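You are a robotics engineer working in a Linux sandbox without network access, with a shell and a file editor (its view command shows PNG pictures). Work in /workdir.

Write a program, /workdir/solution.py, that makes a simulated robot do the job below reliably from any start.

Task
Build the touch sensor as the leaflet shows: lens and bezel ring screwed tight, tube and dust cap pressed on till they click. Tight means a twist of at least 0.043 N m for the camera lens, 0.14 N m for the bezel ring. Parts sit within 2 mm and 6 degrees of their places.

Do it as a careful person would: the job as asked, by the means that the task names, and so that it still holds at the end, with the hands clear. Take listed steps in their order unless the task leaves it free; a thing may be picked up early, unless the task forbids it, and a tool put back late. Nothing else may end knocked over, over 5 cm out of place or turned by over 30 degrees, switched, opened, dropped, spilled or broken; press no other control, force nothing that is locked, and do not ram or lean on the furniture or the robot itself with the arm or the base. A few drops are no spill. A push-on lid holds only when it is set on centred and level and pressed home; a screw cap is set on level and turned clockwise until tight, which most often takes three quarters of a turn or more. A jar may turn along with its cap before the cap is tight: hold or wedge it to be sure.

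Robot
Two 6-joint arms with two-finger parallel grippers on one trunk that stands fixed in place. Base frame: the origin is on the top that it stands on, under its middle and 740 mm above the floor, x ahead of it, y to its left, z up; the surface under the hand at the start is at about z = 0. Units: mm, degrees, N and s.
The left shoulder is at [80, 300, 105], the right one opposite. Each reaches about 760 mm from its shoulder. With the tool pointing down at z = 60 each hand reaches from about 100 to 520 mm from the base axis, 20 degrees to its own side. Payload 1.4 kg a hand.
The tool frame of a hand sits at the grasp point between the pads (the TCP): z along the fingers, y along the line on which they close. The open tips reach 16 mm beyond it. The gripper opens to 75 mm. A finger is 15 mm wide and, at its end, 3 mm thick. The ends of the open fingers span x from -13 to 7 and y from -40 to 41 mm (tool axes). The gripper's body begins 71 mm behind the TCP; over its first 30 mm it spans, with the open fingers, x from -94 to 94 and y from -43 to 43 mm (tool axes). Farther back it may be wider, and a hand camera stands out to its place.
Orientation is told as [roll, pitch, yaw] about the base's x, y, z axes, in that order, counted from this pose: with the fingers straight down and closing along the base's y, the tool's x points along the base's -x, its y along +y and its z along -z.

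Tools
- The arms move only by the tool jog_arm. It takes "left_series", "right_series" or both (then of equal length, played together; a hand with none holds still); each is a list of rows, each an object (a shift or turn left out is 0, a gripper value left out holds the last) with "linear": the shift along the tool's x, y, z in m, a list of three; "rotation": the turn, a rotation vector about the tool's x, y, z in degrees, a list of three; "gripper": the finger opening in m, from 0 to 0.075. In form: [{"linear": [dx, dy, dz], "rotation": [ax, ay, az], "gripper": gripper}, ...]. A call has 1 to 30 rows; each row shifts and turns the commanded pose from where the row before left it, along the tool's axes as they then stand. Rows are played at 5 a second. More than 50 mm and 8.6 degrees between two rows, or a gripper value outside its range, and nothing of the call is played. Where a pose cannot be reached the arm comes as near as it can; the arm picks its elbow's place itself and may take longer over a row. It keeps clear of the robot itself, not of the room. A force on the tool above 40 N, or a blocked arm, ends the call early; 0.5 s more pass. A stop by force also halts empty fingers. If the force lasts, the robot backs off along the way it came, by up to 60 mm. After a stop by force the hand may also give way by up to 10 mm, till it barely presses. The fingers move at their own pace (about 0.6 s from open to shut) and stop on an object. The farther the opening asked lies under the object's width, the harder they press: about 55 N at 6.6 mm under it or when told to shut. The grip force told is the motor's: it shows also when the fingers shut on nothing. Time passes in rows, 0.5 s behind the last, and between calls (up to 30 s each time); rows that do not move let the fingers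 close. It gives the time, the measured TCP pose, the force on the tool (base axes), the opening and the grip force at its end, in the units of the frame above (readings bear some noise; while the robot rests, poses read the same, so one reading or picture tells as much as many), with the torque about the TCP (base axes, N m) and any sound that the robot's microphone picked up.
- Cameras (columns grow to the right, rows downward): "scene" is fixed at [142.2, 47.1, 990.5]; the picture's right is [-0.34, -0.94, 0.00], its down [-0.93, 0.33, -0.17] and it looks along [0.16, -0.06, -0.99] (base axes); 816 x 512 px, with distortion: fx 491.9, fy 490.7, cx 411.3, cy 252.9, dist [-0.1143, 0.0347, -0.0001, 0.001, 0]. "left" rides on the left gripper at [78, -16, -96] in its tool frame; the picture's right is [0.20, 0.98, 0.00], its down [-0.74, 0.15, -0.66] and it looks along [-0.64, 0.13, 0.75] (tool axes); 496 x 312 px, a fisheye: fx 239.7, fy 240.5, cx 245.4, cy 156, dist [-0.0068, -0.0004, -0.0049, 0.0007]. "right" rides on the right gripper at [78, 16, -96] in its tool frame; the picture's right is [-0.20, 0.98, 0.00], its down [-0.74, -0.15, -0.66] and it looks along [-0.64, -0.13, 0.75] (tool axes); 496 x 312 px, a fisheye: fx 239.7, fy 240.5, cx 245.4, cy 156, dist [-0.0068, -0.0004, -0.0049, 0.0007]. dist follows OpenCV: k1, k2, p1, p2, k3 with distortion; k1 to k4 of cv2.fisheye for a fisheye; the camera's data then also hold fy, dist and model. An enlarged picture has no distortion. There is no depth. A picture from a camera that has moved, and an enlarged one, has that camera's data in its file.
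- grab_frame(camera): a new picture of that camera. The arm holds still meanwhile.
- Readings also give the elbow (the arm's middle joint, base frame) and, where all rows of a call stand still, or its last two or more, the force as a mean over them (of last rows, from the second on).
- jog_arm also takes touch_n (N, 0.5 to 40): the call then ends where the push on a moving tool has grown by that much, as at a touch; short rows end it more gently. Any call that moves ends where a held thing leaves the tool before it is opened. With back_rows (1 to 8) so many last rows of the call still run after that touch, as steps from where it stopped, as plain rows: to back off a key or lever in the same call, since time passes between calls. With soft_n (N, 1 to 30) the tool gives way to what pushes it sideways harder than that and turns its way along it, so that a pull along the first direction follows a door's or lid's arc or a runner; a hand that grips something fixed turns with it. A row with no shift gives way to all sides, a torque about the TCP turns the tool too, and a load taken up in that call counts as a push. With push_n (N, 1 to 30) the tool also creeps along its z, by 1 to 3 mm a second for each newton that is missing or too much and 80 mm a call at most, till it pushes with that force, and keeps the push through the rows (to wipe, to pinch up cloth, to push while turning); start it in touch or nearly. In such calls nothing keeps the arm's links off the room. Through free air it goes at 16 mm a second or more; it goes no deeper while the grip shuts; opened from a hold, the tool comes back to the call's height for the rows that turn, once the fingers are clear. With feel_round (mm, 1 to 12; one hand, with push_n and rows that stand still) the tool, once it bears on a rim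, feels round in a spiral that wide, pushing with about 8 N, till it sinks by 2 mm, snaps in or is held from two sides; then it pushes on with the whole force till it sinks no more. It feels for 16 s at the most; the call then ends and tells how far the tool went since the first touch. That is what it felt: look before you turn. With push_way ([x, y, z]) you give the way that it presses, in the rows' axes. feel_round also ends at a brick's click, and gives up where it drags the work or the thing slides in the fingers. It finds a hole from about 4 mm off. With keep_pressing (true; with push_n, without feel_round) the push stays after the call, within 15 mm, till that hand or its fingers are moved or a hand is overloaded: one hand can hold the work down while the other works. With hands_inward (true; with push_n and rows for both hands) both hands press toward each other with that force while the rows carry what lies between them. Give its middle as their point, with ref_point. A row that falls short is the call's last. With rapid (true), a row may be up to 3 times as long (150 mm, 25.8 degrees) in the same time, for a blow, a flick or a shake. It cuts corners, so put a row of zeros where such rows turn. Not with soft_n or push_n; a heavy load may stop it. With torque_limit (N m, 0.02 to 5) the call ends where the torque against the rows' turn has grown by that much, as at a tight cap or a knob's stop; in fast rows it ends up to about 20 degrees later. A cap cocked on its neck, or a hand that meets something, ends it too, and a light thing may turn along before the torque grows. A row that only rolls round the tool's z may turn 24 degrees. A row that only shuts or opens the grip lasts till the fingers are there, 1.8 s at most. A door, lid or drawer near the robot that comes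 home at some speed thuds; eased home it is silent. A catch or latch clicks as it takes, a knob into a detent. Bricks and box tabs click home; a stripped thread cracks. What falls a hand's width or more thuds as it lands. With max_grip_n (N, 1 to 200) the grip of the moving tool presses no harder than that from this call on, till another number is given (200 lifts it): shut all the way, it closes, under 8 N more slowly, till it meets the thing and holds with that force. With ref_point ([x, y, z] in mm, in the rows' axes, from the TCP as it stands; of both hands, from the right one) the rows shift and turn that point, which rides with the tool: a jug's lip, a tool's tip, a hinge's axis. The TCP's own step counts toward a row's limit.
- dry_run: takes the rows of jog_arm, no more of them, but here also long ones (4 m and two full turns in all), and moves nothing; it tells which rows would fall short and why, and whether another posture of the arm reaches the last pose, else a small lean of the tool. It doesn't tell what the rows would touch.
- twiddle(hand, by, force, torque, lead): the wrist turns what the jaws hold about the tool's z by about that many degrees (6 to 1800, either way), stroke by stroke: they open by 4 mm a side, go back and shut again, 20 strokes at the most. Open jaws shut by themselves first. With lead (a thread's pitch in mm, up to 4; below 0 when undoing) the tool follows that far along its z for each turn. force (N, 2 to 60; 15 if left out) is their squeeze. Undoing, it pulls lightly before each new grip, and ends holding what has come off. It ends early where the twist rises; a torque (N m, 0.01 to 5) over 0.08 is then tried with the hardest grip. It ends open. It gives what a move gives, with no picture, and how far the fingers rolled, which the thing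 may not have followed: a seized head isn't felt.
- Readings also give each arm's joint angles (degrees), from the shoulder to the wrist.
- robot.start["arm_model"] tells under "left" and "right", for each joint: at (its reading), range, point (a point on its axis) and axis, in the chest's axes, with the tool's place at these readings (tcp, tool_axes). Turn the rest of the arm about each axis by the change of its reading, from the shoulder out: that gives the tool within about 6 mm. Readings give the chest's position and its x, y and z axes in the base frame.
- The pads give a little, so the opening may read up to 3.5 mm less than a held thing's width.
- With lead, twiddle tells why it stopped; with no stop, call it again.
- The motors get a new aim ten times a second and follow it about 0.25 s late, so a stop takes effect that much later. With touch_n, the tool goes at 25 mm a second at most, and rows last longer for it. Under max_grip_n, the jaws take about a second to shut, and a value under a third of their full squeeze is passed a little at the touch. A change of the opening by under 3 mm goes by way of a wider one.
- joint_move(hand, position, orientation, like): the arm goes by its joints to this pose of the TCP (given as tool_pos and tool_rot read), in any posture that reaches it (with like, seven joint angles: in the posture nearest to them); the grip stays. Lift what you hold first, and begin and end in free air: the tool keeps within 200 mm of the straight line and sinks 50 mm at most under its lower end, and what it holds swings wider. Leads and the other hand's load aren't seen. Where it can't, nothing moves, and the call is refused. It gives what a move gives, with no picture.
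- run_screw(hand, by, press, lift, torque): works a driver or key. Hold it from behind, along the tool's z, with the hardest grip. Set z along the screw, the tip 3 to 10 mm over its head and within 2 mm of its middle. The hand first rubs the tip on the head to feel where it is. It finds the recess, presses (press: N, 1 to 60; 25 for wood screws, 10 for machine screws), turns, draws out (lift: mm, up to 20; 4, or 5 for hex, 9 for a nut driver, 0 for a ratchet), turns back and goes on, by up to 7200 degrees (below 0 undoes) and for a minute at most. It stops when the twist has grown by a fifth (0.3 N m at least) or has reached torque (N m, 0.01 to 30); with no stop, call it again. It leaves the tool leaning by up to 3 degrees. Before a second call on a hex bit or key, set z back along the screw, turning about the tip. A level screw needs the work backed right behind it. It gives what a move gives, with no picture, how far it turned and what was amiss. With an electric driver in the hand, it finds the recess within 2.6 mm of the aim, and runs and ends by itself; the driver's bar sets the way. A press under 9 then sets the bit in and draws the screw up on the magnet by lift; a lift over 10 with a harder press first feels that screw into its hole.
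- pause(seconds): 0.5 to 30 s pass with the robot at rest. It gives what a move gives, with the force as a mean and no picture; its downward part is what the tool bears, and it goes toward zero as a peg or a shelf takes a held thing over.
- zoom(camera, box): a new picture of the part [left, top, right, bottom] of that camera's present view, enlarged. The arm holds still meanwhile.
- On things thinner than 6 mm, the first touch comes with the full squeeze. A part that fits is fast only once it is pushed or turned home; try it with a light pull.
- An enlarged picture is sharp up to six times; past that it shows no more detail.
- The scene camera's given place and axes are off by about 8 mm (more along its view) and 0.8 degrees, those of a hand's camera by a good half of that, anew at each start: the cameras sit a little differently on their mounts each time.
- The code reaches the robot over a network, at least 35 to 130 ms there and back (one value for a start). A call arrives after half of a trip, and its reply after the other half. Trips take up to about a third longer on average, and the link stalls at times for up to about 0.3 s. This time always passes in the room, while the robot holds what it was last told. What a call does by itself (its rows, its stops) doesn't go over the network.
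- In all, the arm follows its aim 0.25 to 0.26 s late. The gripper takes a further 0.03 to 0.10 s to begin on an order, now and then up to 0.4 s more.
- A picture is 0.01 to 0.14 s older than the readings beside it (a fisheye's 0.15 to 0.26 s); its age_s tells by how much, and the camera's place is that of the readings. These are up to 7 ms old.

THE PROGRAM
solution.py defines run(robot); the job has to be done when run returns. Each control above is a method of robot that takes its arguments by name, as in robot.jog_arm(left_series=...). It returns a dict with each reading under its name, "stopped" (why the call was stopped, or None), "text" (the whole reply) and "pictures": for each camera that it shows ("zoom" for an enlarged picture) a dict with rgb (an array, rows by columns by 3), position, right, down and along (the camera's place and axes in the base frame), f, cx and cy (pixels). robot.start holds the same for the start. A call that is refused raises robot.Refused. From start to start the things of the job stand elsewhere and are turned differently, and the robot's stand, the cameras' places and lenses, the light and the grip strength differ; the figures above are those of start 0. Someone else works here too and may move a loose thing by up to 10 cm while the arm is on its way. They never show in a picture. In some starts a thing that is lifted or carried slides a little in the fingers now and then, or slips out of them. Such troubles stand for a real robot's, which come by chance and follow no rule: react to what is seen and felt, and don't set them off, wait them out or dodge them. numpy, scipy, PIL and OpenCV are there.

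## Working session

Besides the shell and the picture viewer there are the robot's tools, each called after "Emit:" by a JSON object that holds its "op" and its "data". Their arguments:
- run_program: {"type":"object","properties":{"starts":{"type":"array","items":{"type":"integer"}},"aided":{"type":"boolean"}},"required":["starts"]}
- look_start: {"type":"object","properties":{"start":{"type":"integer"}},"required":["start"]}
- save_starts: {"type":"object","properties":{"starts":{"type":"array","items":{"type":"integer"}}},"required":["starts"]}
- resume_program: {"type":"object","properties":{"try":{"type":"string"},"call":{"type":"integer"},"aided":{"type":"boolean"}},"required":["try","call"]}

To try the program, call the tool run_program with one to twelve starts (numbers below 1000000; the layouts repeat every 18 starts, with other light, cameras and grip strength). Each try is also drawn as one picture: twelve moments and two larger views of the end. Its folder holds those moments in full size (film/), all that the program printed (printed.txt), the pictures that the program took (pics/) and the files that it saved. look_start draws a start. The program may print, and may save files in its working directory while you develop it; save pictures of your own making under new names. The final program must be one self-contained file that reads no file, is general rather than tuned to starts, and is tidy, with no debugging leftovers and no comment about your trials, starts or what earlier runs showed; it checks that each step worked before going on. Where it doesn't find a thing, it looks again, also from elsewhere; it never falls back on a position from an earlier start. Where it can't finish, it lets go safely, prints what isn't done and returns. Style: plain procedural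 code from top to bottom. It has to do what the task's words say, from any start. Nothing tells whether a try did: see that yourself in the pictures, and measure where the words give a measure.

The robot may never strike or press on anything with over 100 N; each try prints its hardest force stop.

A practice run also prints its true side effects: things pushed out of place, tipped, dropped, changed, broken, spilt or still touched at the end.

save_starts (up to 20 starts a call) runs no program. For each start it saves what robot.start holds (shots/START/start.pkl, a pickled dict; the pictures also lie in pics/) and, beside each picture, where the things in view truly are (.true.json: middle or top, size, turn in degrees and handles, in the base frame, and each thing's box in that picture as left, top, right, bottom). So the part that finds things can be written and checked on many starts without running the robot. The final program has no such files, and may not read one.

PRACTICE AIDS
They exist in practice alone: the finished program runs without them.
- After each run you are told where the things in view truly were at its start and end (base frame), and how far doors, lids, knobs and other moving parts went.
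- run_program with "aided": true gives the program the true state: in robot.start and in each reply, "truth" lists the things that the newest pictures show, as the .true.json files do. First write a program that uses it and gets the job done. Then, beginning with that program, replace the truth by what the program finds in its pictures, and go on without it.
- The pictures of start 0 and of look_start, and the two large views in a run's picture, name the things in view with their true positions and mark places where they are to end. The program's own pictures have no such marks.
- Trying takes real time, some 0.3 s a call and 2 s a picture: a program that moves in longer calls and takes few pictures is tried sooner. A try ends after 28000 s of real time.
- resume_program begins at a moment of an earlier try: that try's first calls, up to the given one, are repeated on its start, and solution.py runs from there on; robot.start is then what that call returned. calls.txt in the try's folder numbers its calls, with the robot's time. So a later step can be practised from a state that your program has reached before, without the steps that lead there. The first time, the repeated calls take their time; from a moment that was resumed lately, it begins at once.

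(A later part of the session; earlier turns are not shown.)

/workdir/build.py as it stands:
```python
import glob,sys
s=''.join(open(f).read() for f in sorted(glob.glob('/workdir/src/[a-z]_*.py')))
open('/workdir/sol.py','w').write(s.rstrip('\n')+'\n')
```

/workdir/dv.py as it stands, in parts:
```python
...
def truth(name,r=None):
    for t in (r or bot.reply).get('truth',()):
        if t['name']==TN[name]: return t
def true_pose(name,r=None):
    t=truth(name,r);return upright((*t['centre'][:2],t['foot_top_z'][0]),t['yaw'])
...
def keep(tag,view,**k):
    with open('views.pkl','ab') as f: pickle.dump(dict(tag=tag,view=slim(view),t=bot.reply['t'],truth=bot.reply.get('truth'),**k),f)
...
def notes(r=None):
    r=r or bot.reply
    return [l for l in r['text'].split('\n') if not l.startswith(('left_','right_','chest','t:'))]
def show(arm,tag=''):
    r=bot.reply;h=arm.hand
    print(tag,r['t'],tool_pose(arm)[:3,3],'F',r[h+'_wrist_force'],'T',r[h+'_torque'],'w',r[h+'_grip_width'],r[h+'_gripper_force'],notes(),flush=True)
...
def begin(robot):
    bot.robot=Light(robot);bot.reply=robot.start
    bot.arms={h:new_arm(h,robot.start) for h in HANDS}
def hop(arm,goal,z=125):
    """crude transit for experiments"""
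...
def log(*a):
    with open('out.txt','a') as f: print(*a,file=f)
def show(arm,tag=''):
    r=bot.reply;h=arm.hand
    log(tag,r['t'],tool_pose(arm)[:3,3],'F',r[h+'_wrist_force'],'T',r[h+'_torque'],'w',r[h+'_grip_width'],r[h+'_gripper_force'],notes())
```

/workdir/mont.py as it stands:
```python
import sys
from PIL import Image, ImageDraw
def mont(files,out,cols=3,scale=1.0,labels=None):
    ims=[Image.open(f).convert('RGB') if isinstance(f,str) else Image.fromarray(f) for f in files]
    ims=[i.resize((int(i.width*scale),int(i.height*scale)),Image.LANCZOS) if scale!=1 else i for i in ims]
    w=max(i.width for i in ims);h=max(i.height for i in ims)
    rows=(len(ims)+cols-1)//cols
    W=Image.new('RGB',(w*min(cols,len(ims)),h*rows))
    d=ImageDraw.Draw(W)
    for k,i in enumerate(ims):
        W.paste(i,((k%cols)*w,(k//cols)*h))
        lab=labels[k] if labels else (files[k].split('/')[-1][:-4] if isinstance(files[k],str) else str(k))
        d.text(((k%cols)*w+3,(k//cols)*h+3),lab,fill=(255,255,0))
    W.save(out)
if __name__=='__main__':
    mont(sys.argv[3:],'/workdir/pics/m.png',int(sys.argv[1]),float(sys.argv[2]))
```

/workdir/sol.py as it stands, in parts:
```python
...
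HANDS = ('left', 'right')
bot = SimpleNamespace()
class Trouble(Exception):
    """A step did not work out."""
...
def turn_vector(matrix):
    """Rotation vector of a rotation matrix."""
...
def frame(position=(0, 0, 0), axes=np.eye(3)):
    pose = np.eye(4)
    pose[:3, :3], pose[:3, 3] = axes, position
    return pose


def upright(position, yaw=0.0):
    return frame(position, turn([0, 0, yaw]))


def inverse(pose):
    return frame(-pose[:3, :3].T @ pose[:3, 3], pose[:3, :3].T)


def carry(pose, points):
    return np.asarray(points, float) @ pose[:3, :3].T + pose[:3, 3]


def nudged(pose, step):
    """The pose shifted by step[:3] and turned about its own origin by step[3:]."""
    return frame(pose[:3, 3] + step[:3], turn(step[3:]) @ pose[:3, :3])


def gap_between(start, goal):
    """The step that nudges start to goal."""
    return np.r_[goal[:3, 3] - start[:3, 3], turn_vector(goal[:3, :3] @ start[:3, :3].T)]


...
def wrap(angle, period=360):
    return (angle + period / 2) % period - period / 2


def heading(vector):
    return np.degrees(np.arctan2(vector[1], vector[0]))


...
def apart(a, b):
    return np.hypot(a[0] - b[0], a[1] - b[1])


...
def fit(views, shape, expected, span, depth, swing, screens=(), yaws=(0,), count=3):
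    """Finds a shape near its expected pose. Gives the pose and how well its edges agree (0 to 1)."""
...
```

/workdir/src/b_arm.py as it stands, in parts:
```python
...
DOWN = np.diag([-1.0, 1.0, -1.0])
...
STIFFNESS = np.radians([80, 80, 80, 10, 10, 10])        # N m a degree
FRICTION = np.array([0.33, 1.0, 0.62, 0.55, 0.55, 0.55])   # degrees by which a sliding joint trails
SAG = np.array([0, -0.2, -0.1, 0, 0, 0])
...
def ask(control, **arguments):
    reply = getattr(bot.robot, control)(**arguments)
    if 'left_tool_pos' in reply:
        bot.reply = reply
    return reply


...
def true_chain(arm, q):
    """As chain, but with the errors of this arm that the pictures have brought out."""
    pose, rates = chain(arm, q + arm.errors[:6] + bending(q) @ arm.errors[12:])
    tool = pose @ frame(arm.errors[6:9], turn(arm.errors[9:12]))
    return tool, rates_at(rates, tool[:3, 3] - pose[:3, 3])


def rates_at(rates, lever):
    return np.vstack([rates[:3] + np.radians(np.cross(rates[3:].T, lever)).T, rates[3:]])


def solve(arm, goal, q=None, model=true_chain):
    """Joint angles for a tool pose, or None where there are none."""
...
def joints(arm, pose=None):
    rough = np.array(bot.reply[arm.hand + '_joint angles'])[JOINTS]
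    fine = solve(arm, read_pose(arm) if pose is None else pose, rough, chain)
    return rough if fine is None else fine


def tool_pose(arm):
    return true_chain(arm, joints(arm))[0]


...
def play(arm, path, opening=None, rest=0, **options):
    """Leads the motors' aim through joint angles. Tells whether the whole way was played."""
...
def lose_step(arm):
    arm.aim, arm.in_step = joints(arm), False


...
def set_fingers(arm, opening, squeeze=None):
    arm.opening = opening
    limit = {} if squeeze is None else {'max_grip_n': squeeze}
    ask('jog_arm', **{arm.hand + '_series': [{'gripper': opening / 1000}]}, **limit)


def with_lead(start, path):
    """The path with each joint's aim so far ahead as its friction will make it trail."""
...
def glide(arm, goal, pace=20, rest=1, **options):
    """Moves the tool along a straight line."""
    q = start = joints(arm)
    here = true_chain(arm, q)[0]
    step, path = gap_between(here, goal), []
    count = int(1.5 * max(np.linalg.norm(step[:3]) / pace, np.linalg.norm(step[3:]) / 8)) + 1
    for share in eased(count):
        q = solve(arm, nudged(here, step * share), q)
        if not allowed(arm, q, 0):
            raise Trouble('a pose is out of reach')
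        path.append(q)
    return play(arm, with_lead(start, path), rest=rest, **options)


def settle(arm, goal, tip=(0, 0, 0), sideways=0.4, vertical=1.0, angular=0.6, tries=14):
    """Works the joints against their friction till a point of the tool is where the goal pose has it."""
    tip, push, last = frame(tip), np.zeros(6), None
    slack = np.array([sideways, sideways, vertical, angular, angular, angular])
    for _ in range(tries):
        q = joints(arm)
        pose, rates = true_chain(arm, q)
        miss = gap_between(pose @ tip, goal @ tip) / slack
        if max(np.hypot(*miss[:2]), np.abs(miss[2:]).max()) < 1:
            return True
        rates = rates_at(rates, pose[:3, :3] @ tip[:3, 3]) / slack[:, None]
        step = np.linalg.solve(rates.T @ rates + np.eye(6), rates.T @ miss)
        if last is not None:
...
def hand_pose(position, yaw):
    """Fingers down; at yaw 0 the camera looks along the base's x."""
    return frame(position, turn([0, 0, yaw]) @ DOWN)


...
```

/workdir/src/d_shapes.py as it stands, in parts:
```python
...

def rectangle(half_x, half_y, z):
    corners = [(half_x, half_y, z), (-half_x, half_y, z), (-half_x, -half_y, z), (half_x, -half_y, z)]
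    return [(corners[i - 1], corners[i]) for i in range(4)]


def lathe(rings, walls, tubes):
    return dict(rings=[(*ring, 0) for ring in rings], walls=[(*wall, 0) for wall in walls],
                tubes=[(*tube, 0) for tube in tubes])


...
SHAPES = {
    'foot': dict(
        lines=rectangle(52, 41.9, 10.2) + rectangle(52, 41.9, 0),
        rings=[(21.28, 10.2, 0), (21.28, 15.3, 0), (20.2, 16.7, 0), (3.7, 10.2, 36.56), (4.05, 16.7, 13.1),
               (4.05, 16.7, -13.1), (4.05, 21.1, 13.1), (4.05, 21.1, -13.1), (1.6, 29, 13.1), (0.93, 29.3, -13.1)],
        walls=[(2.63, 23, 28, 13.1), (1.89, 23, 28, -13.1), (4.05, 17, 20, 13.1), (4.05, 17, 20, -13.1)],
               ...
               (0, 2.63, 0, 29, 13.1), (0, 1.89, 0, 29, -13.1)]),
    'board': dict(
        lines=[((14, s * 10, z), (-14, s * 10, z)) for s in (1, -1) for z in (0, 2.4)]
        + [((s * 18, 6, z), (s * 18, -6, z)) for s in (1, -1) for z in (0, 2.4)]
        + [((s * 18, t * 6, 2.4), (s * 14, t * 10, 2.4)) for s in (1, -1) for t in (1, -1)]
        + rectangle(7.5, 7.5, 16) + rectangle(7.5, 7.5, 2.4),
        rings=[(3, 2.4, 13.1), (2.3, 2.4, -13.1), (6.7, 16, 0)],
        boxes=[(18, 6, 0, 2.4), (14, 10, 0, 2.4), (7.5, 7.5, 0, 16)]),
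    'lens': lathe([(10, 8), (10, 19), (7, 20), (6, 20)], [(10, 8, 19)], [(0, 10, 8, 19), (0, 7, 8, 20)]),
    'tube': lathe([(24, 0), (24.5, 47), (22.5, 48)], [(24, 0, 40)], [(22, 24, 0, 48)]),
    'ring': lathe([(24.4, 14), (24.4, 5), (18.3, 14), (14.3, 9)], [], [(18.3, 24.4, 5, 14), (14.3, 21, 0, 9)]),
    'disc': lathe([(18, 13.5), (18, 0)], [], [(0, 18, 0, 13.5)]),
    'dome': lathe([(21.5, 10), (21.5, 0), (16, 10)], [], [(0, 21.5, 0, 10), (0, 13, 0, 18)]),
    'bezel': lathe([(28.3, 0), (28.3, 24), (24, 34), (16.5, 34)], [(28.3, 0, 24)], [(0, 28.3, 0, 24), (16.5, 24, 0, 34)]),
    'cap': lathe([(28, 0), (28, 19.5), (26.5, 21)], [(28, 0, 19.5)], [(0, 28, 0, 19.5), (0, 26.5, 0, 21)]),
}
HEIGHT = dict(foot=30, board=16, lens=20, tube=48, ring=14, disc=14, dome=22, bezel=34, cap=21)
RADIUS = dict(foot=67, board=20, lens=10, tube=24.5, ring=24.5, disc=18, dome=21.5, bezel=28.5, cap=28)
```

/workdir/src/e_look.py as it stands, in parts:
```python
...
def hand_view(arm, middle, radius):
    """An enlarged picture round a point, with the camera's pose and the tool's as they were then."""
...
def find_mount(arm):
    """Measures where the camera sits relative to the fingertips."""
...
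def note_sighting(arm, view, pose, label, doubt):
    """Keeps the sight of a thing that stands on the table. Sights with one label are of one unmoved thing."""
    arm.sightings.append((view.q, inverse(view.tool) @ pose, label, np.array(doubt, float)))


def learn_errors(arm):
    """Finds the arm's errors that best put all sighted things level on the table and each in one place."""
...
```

View /workdir/pics/m.png

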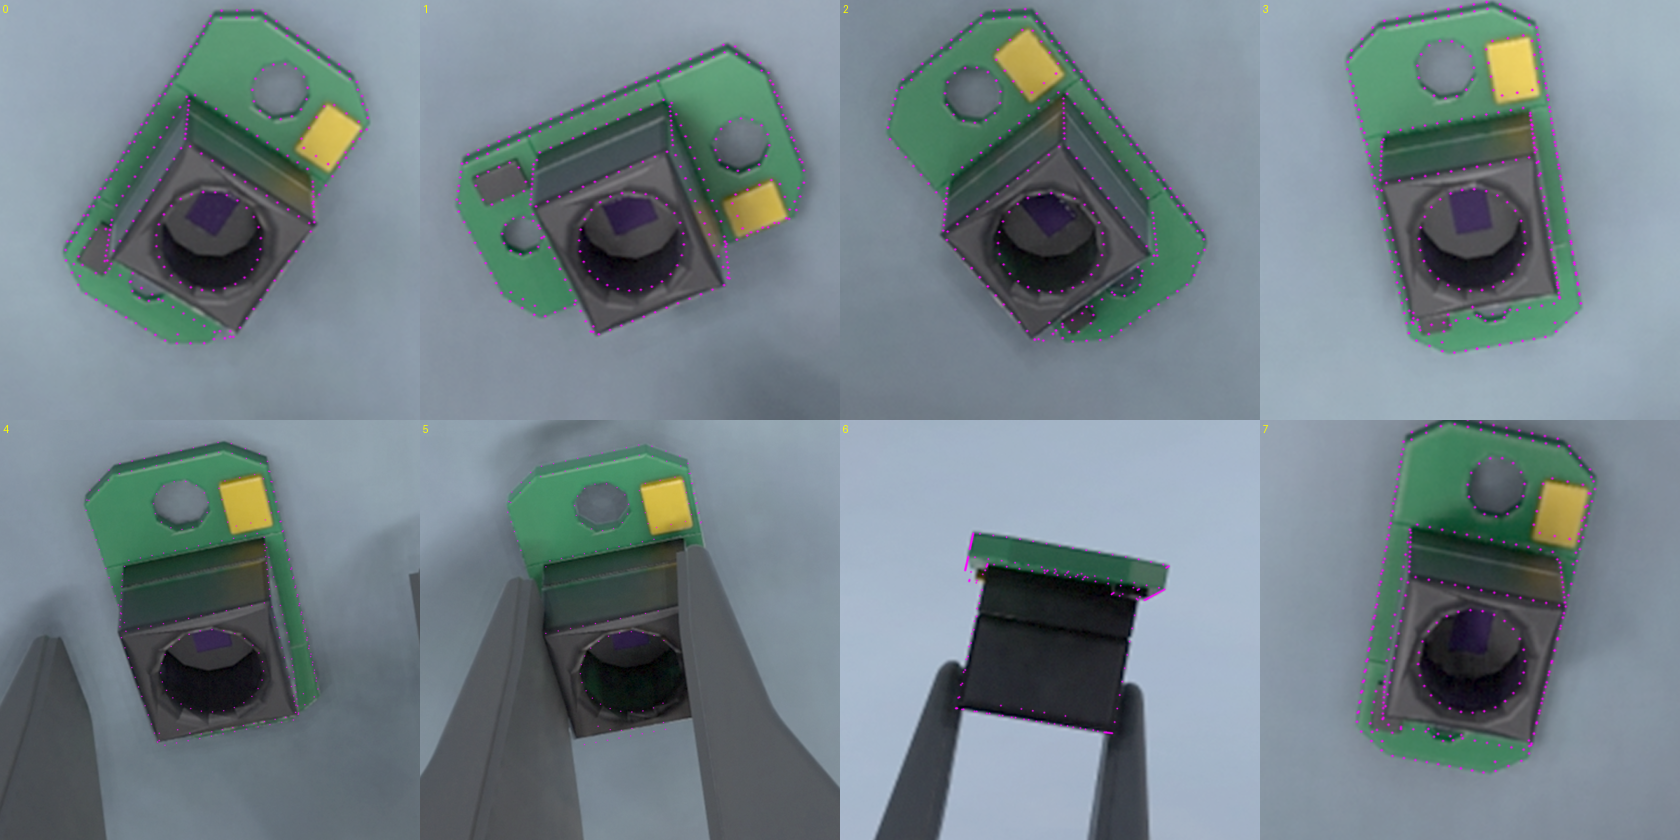

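```bash
cd /workdir && python3 - <<'E'
import re
s=open('src/d_shapes.py').read()
a=s.index("    'board': dict(");b=s.index("HEIGHT =")
s=s[:a]+'''    'board': dict(
        lines=[line for z in (0, 2.15) for line in polygon(
            [(x * s, y * s) for s in (1, -1) for x, y in ((18, -5.9), (18, 5.9), (15.3, 9.8), (-15.3, 9.8))], z)]
        + rectangle(7.75, 7.75, 15.4) + rectangle(7.75, 7.75, 2.15)
        + [((x, y, 4), (x, y, 15)) for x in (7.75, -7.75) for y in (7.75, -7.75)]
        + rectangle(3.1, 2.35, 3.1, 12.1, -6.8) + rectangle(2.55, 1.7, 3.15, -12.2, 6.65),
        rings=[(2.87, 2.15, 12.95), (2.16, 2.15, -12.95), (5.37, 14.5, 0)],
        boxes=[(18, 5.9, 0, 2.15), (15.3, 9.8, 0, 2.15), (7.75, 7.75, 0, 14.2)], tubes=[(7, 7.75, 0, 15.4, 0)]),
    'lens': lathe([(10, 7.6), (10, 18.5), (7.04, 20), (5.96, 20)], [(10, 8.5, 18), (5.05, 1.5, 7)],
                  [(0, 10, 7.6, 18.5), (0, 7, 8, 20), (0, 5, 1, 8)]),
    'tube': lathe([(24.2, 0.5), (23.25, 48), (21.5, 48), (21.5, 0.5)], [(24.2, 1, 39), (24.6, 41, 46)],
                  [(21.5, 23.25, 0, 48), (22, 24.2, 0.5, 47)]),
    'ring': lathe([(24.4, 13.5), (24.4, 4.9), (19.2, 13.5), (13.95, 8.45), (13.95, 0.1)], [(24.4, 6, 13)],
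                  [(19.2, 24.4, 4.9, 13.5), (18.4, 20, 5, 12.5), (13.95, 19.8, 0, 8.45), (15, 21, 1.2, 8.4)]),
    'disc': lathe([(18, 13.1), (18, 0.8)], [(18, 2, 12)], [(0, 18, 0.8, 13.1)]),
    'dome': lathe([(21.5, 0), (21.5, 8.8), (20.6, 10), (16.05, 9.95)], [(21.5, 1, 8)],
                  [(0, 21.5, 0, 8.8), (0, 20.6, 0, 10), (0, 15.9, 0, 14), (0, 13.5, 0, 17), (0, 10, 0, 19.5)]),
    'bezel': lathe([(28.4, 0.2), (28.4, 25.6), (25, 32.9), (24, 34), (16.7, 33.9)], [(28.4, 1, 22), (25, 27, 32)],
                   [(25, 28.4, 0.2, 25.6), (22, 25, 20, 32.9), (16.7, 24, 31, 34)]),
    'cap': lathe([(28, 0.2), (28, 19.4), (26.55, 21)], [(28, 1, 19)], [(0, 28, 0.2, 19.4), (0, 26.5, 2, 21)]),
}
'''+s[b:]
a=s.index("def rectangle");b=s.index("def lathe")
s=s[:a]+'''def polygon(corners, z):
    return [((*corners[i - 1], z), (*corners[i], z)) for i in range(len(corners))]


def rectangle(half_x, half_y, z, x=0, y=0):
    return polygon([(x + half_x * a, y + half_y * b) for a, b in ((1, 1), (-1, 1), (-1, -1), (1, -1))], z)


'''+s[b:]
s+='''
def lifted(shape, rise):
    lifts = dict(rings=(0, rise, 0), walls=(0, rise, rise, 0), tubes=(0, 0, rise, rise, 0),
                 boxes=(0, 0, rise, rise), lines=(0, 0, rise))
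    return {kind: [np.add(item, lifts[kind]) for item in items] for kind, items in shape.items()}


def stack_shape(names):
    """The foot with these parts in their places."""
    shape = {kind: list(items) for kind, items in SHAPES['foot'].items()}
    for name in names:
        for kind, items in lifted(SHAPES[name], SEAT[name]).items():
            shape[kind] += items
    return shape

'''
open('src/d_shapes.py','w').write(s)
s=open('src/b_arm.py').read()
s=s.replace('''    return play(arm, with_lead(start, path), rest=rest, **options)
''','''    return play(arm, with_lead(start, path), rest=rest, **options)


def bearing(arm, goal, point, force):
    """The motors' aim that holds the tool at goal with a force on a point."""
    q = solve(arm, goal, joints(arm))
    if q is None:
        raise Trouble('a pose is out of reach')
    rates = rates_at(true_chain(arm, q)[1], point - goal[:3, 3])
    return q + SAG + np.degrees(rates[:3].T @ force) / 1000 / STIFFNESS


def ramp(arm, aim, rows, **options):
    return play(arm, np.linspace(arm.aim, aim, rows + 1)[1:], **options)
''')
open('src/b_arm.py','w').write(s)
E
cat > ex.py <<'E'
from dv import *
sol.SEAT=SEAT=dict(board=21.1,lens=29.6,tube=10.2,ring=53.3,disc=61.8,dome=69.8,bezel=49,cap=73)
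ENTRY=dict(board=29.5,lens=36.5,tube=16.7,ring=58.2,disc=66.8,dome=75.8,bezel=66.8,cap=83)
GR=dict(board=(6,15.5),lens=(10.5,20),tube=(26,49),ring=(7,49),disc=(7.5,36),dome=(3,43),bezel=(11,57),cap=(7,56),foot=(11.5,43))
ORDER=['board','lens','tube','ring','disc','dome','bezel','cap']
def look(arm,name,exp,span,depth,tag,swing=3,screens=()):
    v=hand_view(arm,carry(exp,(0,0,HEIGHT[name]/2)),RADIUS[name]*1.1+HEIGHT[name]*.2+span)
    pose,ag=fit([v],SHAPES[name],exp,span,depth,swing,[v.fingers,*screens],yaws=(-3,3) if name in('foot','board') and span>10 else (0,))
    keep(tag,v,name=name,pose=pose,hand=arm.hand)
    log(tag,name,gap_between(exp,pose),round(ag,2))
    return v,pose
def setup():
    for h in HANDS:
        arm=bot.arms[h]
        hop(arm,hand_pose((260,300*arm.side,120),0));find_mount(arm);park(arm)
    for h in HANDS:
        arm=bot.arms[h]
        for i,(tw,z) in enumerate(((0,100),(-70,90),(70,90))):
            c=true_pose('foot')[:3,3];az=heading(c-arm.base)
            hop(arm,hand_pose((c[0],c[1],z),az+tw),z=100)
            v,pose=look(arm,'foot',true_pose('foot'),28,20,f'cal{i}')
            note_sighting(arm,v,pose,f'foot{c[0]}',[1,1,1,.4,.4,.4])
        learn_errors(arm);park(arm)
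def park(arm): hop(arm,hand_pose((200,420*arm.side,130),40*arm.side),z=135 if len(getattr(bot,'done',()))>2 else 110)
def pick(arm,name,twist=0,yaw0=None):
    tip,w=GR[name];pose=true_pose(name)
    while True:
        c=pose[:3,3];yaw=heading(c-arm.base)+twist if yaw0 is None else yaw0
        if name=='board': yaw+=wrap(heading(pose[:3,0])-yaw,180)
        set_fingers(arm,75)
        hop(arm,hand_pose((c[0],c[1],max(HEIGHT[name]+55,85)),yaw),z=135 if len(bot.done)>2 else 100)
        if apart(true_pose(name)[:3,3],c)<5: break
        pose=true_pose(name);log('moved')
    v,pose=look(arm,name,pose,28,15,'far')
    set_fingers(arm,min(75,w+22))
    def goal(z):
        y=yaw+wrap(heading(pose[:3,0])-yaw,180) if name=='board' else yaw
        return hand_pose((*pose[:2,3],pose[2,3]+z+16),y)
    glide(arm,goal(HEIGHT[name]+8),rest=2)
    if apart(true_pose(name)[:3,3],c)>5: log('moved late');return pick(arm,name,twist)
    v,pose=look(arm,name,pose,8,6,'near')
    glide(arm,goal(tip+2),pace=10)
    v,pose=look(arm,name,pose,5,4,'at')
    settle(arm,goal(tip),(0,0,15),sideways=.8,tries=8)
    set_fingers(arm,0,200);show(arm,'closed')
    held=inverse(tool_pose(arm))@pose
    g=tool_pose(arm);glide(arm,nudged(g,np.array([0,0,25,0,0,0])),rest=2)
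    v,pose=look(arm,name,tool_pose(arm)@held,4,4,'held',8);held=inverse(v.tool)@pose
    log('held',name,held[:3,3],turn_vector(held[:3,:3]@DOWN))
    return held
def both(arm,name,held,foot,span,tag):
    tool=tool_pose(arm);part=tool@held;top=max([HEIGHT['foot']]+[SEAT[n]+HEIGHT[n] for n in bot.done])
    v1=hand_view(arm,carry(part,(0,0,0)),RADIUS[name]+18+HEIGHT[name]*.3)
    p,a1=fit([v1],SHAPES[name],v1.tool@held,3,3,3,[v1.fingers,(stack_shape(bot.done),foot)],count=2);held=inverse(v1.tool)@p
    v2=hand_view(arm,carry(foot,(0,0,top*.4)),72+span)
    f,a2=fit([v2,v1],stack_shape(bot.done),foot,span,span,1.5,[v1.fingers,(SHAPES[name],p)],yaws=(-3,3) if span>10 else (0,))
    keep(tag+'1',v1,name=name,pose=p,foot=f,hand=arm.hand,done=list(bot.done));keep(tag+'2',v2,name=name,pose=p,foot=f,hand=arm.hand,done=list(bot.done))
    rel=inverse(f)@p;log(tag,name,'rel',rel[:3,3],turn_vector(rel[:3,:3]),'ag',round(a1,2),round(a2,2),'foot moved',gap_between(foot,f),'held',held[:3,3])
    return held,f
def target(arm,name,held,foot,z,yaw):
    """tool pose that puts the part on the foot's axis"""
    if name=='board': return foot@frame((0,0,z))@inverse(held)
    g=foot@frame((0,0,z))@inverse(held);d=wrap(yaw-(heading(g[:3,1])-90))
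    return foot@upright((0,0,z),d)@inverse(held)
def tstr(name):
    t=truth(name);f=truth('foot')
    return (np.array(t['centre'])-f['centre'])[:2],t['foot_top_z'],t['yaw'],t['tilt'],f['yaw'] if t and f else None
def place(arm,name,held,twist=0):
    foot=true_pose('foot');top=max([HEIGHT['foot']]+[SEAT[n]+HEIGHT[n] for n in bot.done]);yaw=heading(foot[:3,3]-arm.base)+twist
    g=target(arm,name,held,foot,top+18,yaw)
    hop(arm,g,z=max(105,g[2,3]))
    if apart(true_pose('foot')[:3,3],foot[:3,3])>5: log('foot moved');return place(arm,name,held,twist)
    held,foot=both(arm,name,held,foot,24,'high')
    tip=held[:3,3]
    stops={'tube':(53,38),'bezel':(83,)}.get(name,())
    for z in stops:
        g=target(arm,name,held,foot,z,yaw);glide(arm,g,pace=8);settle(arm,g,tip,.8,2,1)
        held,foot=both(arm,name,held,foot,4,'mid')
    z=ENTRY[name]+3.5
    glide(arm,target(arm,name,held,foot,z+2,yaw),pace=8)
    held,foot=both(arm,name,held,foot,4,'low')
    for k in range(2):
        q=joints(arm);r=rates_at(true_chain(arm,q)[1],(tool_pose(arm)@held)[:3,3]-tool_pose(arm)[:3,3])[:,1]
        g=nudged(target(arm,name,held,foot,ENTRY[name]-.5,yaw),np.r_[r[:3]/r[2]*4,0,0,0])
        ok=settle(arm,g,held[:3,3]);log('settled',ok)
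        if k==0: held,foot=both(arm,name,held,foot,2,'set')
    q=joints(arm);aim=q+SAG;aim[1]+=FRICTION[1]+6.5/abs(r[2])
    rel=lambda:(inverse(foot)@tool_pose(arm)@held)[:3,3]
    log('hover',rel())
    play(arm,[q+SAG,q+SAG+(0,FRICTION[1],0,0,0,0),(q+SAG+(0,FRICTION[1],0,0,0,0)+aim)/2,aim]);log('sunk',rel(),tstr(name),notes()[1:])
    seat=max(SEAT[name],ENTRY[name]-10) if name!='lens' else 33
    g=target(arm,name,held,foot,seat,yaw)
    for F in (2,6)+((10,14,18,22,26,30) if name in('tube','cap') else ()):
        ramp(arm,bearing(arm,g,(g@held)[:3,3],np.array([0,0,-F])),3);log('F',F,rel(),bot.reply[arm.hand+'_wrist_force'],tstr(name),notes()[1:])
    ramp(arm,bearing(arm,tool_pose(arm),(g@held)[:3,3],np.array([0,0,-3])),4)
    held,foot=both(arm,name,held,foot,3,'in')
    if name in('lens','bezel'):
        for k in range(4):
            ask('twiddle',hand=arm.hand,by=360,lead=1 if name=='lens' else 2,**(dict(torque=.06) if name=='lens' else dict(torque=.2,force=25)));show(arm,'twiddle');log(tstr(name),truth('foot'),rel())
            if 'twist' in bot.reply['text'] and k>0: break
        lose_step(arm)
    else:
        ramp(arm,joints(arm)+SAG,2)
    set_fingers(arm,min(75,GR[name][1]+14))
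    g=tool_pose(arm);glide(arm,nudged(g,np.array([0,0,HEIGHT[name]-GR[name][0]+10,0,0,0])),pace=10)
    set_fingers(arm,75)
    bot.done.append(name);top=SEAT[name]+HEIGHT[name]
    v=hand_view(arm,carry(foot,(0,0,top*.45)),78);keep('after2',v,name=name,foot=foot,hand=arm.hand,done=list(bot.done))
    v=hand_view(arm,carry(foot,(0,0,top-10)),38);keep('after1',v,name=name,foot=foot,hand=arm.hand,done=list(bot.done))
    log('DONE',name,tstr(name))
E
cat > solution.py <<'E'
import sys; sys.path.insert(0,'/workdir')
from ex import *
def run(robot):
    begin(robot);bot.done=[];setup();last=None
    for name in ORDER:
        c=true_pose(name)[:3,3];f=true_pose('foot')
        arms=sorted(bot.arms.values(),key=lambda a:max(apart(c,a.base),apart(f[:3,3],a.base))+500*(apart(c,a.base)<175));arm=arms[0];yaw=None
        if name=='board':
            for k in range(2):
                f=true_pose('foot');by=heading(true_pose(name)[:3,0]);fy=heading(f[:3,0])
                cost,yaw=min((max(abs(wrap(by+o-heading(c-arm.base))),abs(wrap(fy+o-heading(f[:3,3]-arm.base)))),by+o) for o in (0,180))
                log('board twist',cost)
                if cost<105: break
                a=min(bot.arms.values(),key=lambda a:apart(f[:3,3],a.base));pick(a,'foot',-40);g=tool_pose(a)
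                glide(a,nudged(g,np.array([0,0,10,0,0,80])));glide(a,nudged(g,np.array([0,0,-14,0,0,80])),pace=5);set_fingers(a,70);park(a)
        if last is not None and last is not arm: park(last)
        last=arm;log('=====',name,arm.hand)
        held=pick(arm,name,0,yaw);place(arm,name,held)
    park(last)
E
python3 build.py
```

```text
(no output)
```

Emit:
{"op": "run_program", "data": {"starts": [1,4,12], "aided": true}}

```text
start 1: the program crashed; ended at 171 s after 89 calls; force stops 0; side effects: none; picture: runs/010_start1/film.png
truly, at the start (base frame, mm): sensor foot middle [164.0, -70.0, 15.0], turned -134.0 degrees; camera board middle [303.0, 352.0, 8.0], turned -121.0 degrees; light ring middle [309.0, 225.0, 7.0], turned -128.0 degrees; acrylic disc middle [306.0, -8.0, 7.0], turned -71.0 degrees; gel dome middle [250.0, -306.0, 11.0], turned 85.0 degrees; camera lens middle [305.0, 415.0, 10.0], turned -16.0 degrees; sensor tube middle [278.0, 120.0, 24.0], turned -171.0 degrees; bezel ring middle [393.0, 95.0, 17.0], turned -177.0 degrees; dust cap middle [313.0, -110.0, 11.0], turned 97.0 degrees; second sensor tote middle [510.0, -410.0, 38.0], turned -90.0 degrees; lens holder middle [205.0, 255.0, 6.0], turned -90.0 degrees; first sensor tote middle [510.0, 510.0, 38.0], turned -90.0 degrees; leaflet middle [571.0, 17.0, 133.0], turned -85.0 degrees
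truly, at the end (base frame, mm): sensor foot middle [162.0, -77.0, 15.0], turned 25.0 degrees; camera board middle [303.0, 352.0, 8.0], turned -121.0 degrees; light ring middle [309.0, 225.0, 7.0], turned -128.0 degrees; acrylic disc middle [306.0, -8.0, 7.0], turned -71.0 degrees; gel dome middle [250.0, -306.0, 11.0], turned 85.0 degrees; camera lens middle [305.0, 415.0, 10.0], turned -16.0 degrees; sensor tube middle [278.0, 120.0, 24.0], turned -171.0 degrees; bezel ring middle [393.0, 95.0, 17.0], turned -177.0 degrees; dust cap middle [313.0, -110.0, 11.0], turned 97.0 degrees; lens holder middle [205.0, 255.0, 6.0], turned -90.0 degrees; second sensor tote middle [510.0, -410.0, 38.0], turned -90.0 degrees; first sensor tote middle [510.0, 510.0, 38.0], turned -90.0 degrees
Traceback (most recent call last):
  File "solution.py", line 18, in run
    held=pick(arm,name,0,yaw);place(arm,name,held)
  File "/workdir/ex.py", line 31, in pick
    hop(arm,hand_pose((c[0],c[1],max(HEIGHT[name]+55,85)),yaw),z=135 if len(bot.done)>2 else 100)
    ~~~^^^^^^^^^^^^^^^^^^^^^^^^^^^^^^^^^^^^^^^^^^^^^^^^^^^^^^^^^^^^^^^^^^^^^^^^^^^^^^^^^^^^^^^^^^
  File "/workdir/dv.py", line 65, in hop
    ok=play(arm,with_lead(q0,path),rest=2)
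                ~~~~~~~~~^^^^^^^^^
  File "/workdir/sol.py", line 254, in with_lead
    way = np.clip(way + (q - last) / 0.15, -1, 1)
                         ~~^~~~~~
TypeError: unsupported operand type(s) for -: 'NoneType' and 'float'

start 4: the program crashed; ended at 505 s after 375 calls; force stops 0; side effects: sensor gel is still touched; picture: runs/010_start4/film.png
truly, at the start (base frame, mm): sensor foot middle [137.0, 86.0, 15.0], turned -1.0 degrees; camera board middle [370.0, 286.0, 8.0], turned -138.0 degrees; light ring middle [216.0, 207.0, 7.0], turned -104.0 degrees; acrylic disc middle [136.0, -52.0, 7.0], turned -54.0 degrees; gel dome middle [252.0, -281.0, 11.0], turned -136.0 degrees; camera lens middle [221.0, 124.0, 10.0], turned 94.0 degrees; sensor tube middle [322.0, 194.0, 24.0], turned 30.0 degrees; bezel ring middle [281.0, -37.0, 17.0], turned -134.0 degrees; dust cap middle [338.0, -188.0, 11.0], turned 141.0 degrees; lens holder middle [255.0, 305.0, 6.0], turned -90.0 degrees; second sensor tote middle [560.0, -360.0, 38.0], turned -90.0 degrees; leaflet middle [612.0, 88.0, 133.0], turned -86.0 degrees; first sensor tote middle [560.0, 560.0, 38.0], turned -90.0 degrees
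truly, at the end (base frame, mm): sensor foot middle [140.0, 101.0, 15.0], turned 68.0 degrees; camera board middle [206.0, 74.0, 9.0], turned 64.0 degrees; light ring middle [236.0, 198.0, 7.0], turned -115.0 degrees; acrylic disc middle [137.0, 99.0, 37.0], turned -51.0 degrees; gel dome middle [147.0, 98.0, 104.0], turned -63.0 degrees; camera lens middle [281.0, 160.0, 10.0], turned -128.0 degrees; sensor tube middle [140.0, 101.0, 36.0], turned -25.0 degrees; bezel ring middle [281.0, -37.0, 17.0], turned -134.0 degrees; dust cap middle [338.0, -188.0, 11.0], turned 141.0 degrees; lens holder middle [255.0, 305.0, 6.0], turned -90.0 degrees; first sensor tote middle [560.0, 560.0, 38.0], turned -90.0 degrees
HOP FAILED ["left joints allow a turn about the tool's z of: [120.0, -130.0]", 'stopped in row 9 (left hand): the held thing left the tool; the commanded pose is now the measured one']
Traceback (most recent call last):
  File "solution.py", line 18, in run
    held=pick(arm,name,0,yaw);place(arm,name,held)
                              ~~~~~^^^^^^^^^^^^^^^
  File "/workdir/ex.py", line 80, in place
    glide(arm,target(arm,name,held,foot,z+2,yaw),pace=8)
    ~~~~~^^^^^^^^^^^^^^^^^^^^^^^^^^^^^^^^^^^^^^^^^^^^^^^
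  File "/workdir/sol.py", line 273, in glide
    raise Trouble('a pose is out of reach')
sol.Trouble: a pose is out of reach

start 12: the program crashed; ended at 172 s after 89 calls; force stops 0; side effects: none; picture: runs/010_start12/film.png
truly, at the start (base frame, mm): sensor foot middle [124.0, 81.0, 15.0], turned 42.0 degrees; camera board middle [419.0, -112.0, 8.0], turned 166.0 degrees; light ring middle [380.0, 112.0, 7.0], turned -52.0 degrees; acrylic disc middle [342.0, -208.0, 7.0], turned 57.0 degrees; gel dome middle [252.0, -220.0, 11.0], turned -44.0 degrees; camera lens middle [309.0, 179.0, 10.0], turned 31.0 degrees; sensor tube middle [252.0, 70.0, 24.0], turned -166.0 degrees; bezel ring middle [150.0, -57.0, 17.0], turned 121.0 degrees; dust cap middle [267.0, -30.0, 11.0], turned 166.0 degrees; lens holder middle [255.0, 205.0, 6.0], turned -90.0 degrees; first sensor tote middle [560.0, 460.0, 38.0], turned -90.0 degrees; second sensor tote middle [560.0, -460.0, 38.0], turned -90.0 degrees; leaflet middle [589.0, -73.0, 133.0], turned -83.0 degrees
truly, at the end (base frame, mm): sensor foot middle [120.0, 74.0, 15.0], turned -159.0 degrees; camera board middle [419.0, -112.0, 8.0], turned 166.0 degrees; light ring middle [380.0, 112.0, 7.0], turned -52.0 degrees; acrylic disc middle [342.0, -208.0, 7.0], turned 57.0 degrees; gel dome middle [252.0, -220.0, 11.0], turned -44.0 degrees; camera lens middle [309.0, 179.0, 10.0], turned 31.0 degrees; sensor tube middle [252.0, 70.0, 24.0], turned -166.0 degrees; bezel ring middle [150.0, -57.0, 17.0], turned 121.0 degrees; dust cap middle [267.0, -30.0, 11.0], turned 166.0 degrees; lens holder middle [255.0, 205.0, 6.0], turned -90.0 degrees; second sensor tote middle [560.0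, -460.0, 38.0], turned -90.0 degrees; first sensor tote middle [560.0, 460.0, 38.0], turned -90.0 degrees
Traceback (most recent call last):
  File "solution.py", line 18, in run
    held=pick(arm,name,0,yaw);place(arm,name,held)
  File "/workdir/ex.py", line 31, in pick
    hop(arm,hand_pose((c[0],c[1],max(HEIGHT[name]+55,85)),yaw),z=135 if len(bot.done)>2 else 100)
    ~~~^^^^^^^^^^^^^^^^^^^^^^^^^^^^^^^^^^^^^^^^^^^^^^^^^^^^^^^^^^^^^^^^^^^^^^^^^^^^^^^^^^^^^^^^^^
  File "/workdir/dv.py", line 65, in hop
    ok=play(arm,with_lead(q0,path),rest=2)
                ~~~~~~~~~^^^^^^^^^
  File "/workdir/sol.py", line 254, in with_lead
    way = np.clip(way + (q - last) / 0.15, -1, 1)
                         ~~^~~~~~
TypeError: unsupported operand type(s) for -: 'NoneType' and 'float'
```

```bash
cd /workdir; ls; ls src runs; wc -l src/*.py *.py
```

```text
__pycache__
ba.py
build.py
bundle.py
dev.py
dv.py
ex.py
footD.pkl
kin.py
lay.py
models.py
mont.py
old
pics
plot.py
runs
shots
sol.py
solution.py
src
start0
t10.py
t2.py
t7.py
v1.py
v2.py
v3.py
v4.py
v5.py
vis.py
z4.pkl
runs:
002_start0
003_start0
004_start0
005_start0
005_start18
006_start0
006_start16
006_start6
006_start9
007_start0
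007_start3
008_start12
008_start6
008_start8
008_start9
009_start12
009_start6
009_start8
010_start1
010_start12
010_start4

src:
a_base.py
b_arm.py
c_fit.py
d_shapes.py
e_look.py
    85 src/a_base.py
   246 src/b_arm.py
   196 src/c_fit.py
    75 src/d_shapes.py
    65 src/e_look.py
    31 ba.py
     3 build.py
    45 bundle.py
    63 dev.py
    71 dv.py
   110 ex.py
    37 kin.py
    14 lay.py
    27 models.py
    16 mont.py
    13 plot.py
   666 sol.py
    19 solution.py
    40 t10.py
    11 t2.py
    26 t7.py
    11 v1.py
    21 v2.py
    11 v3.py
    17 v4.py
    16 v5.py
   111 vis.py
  2046 total
```

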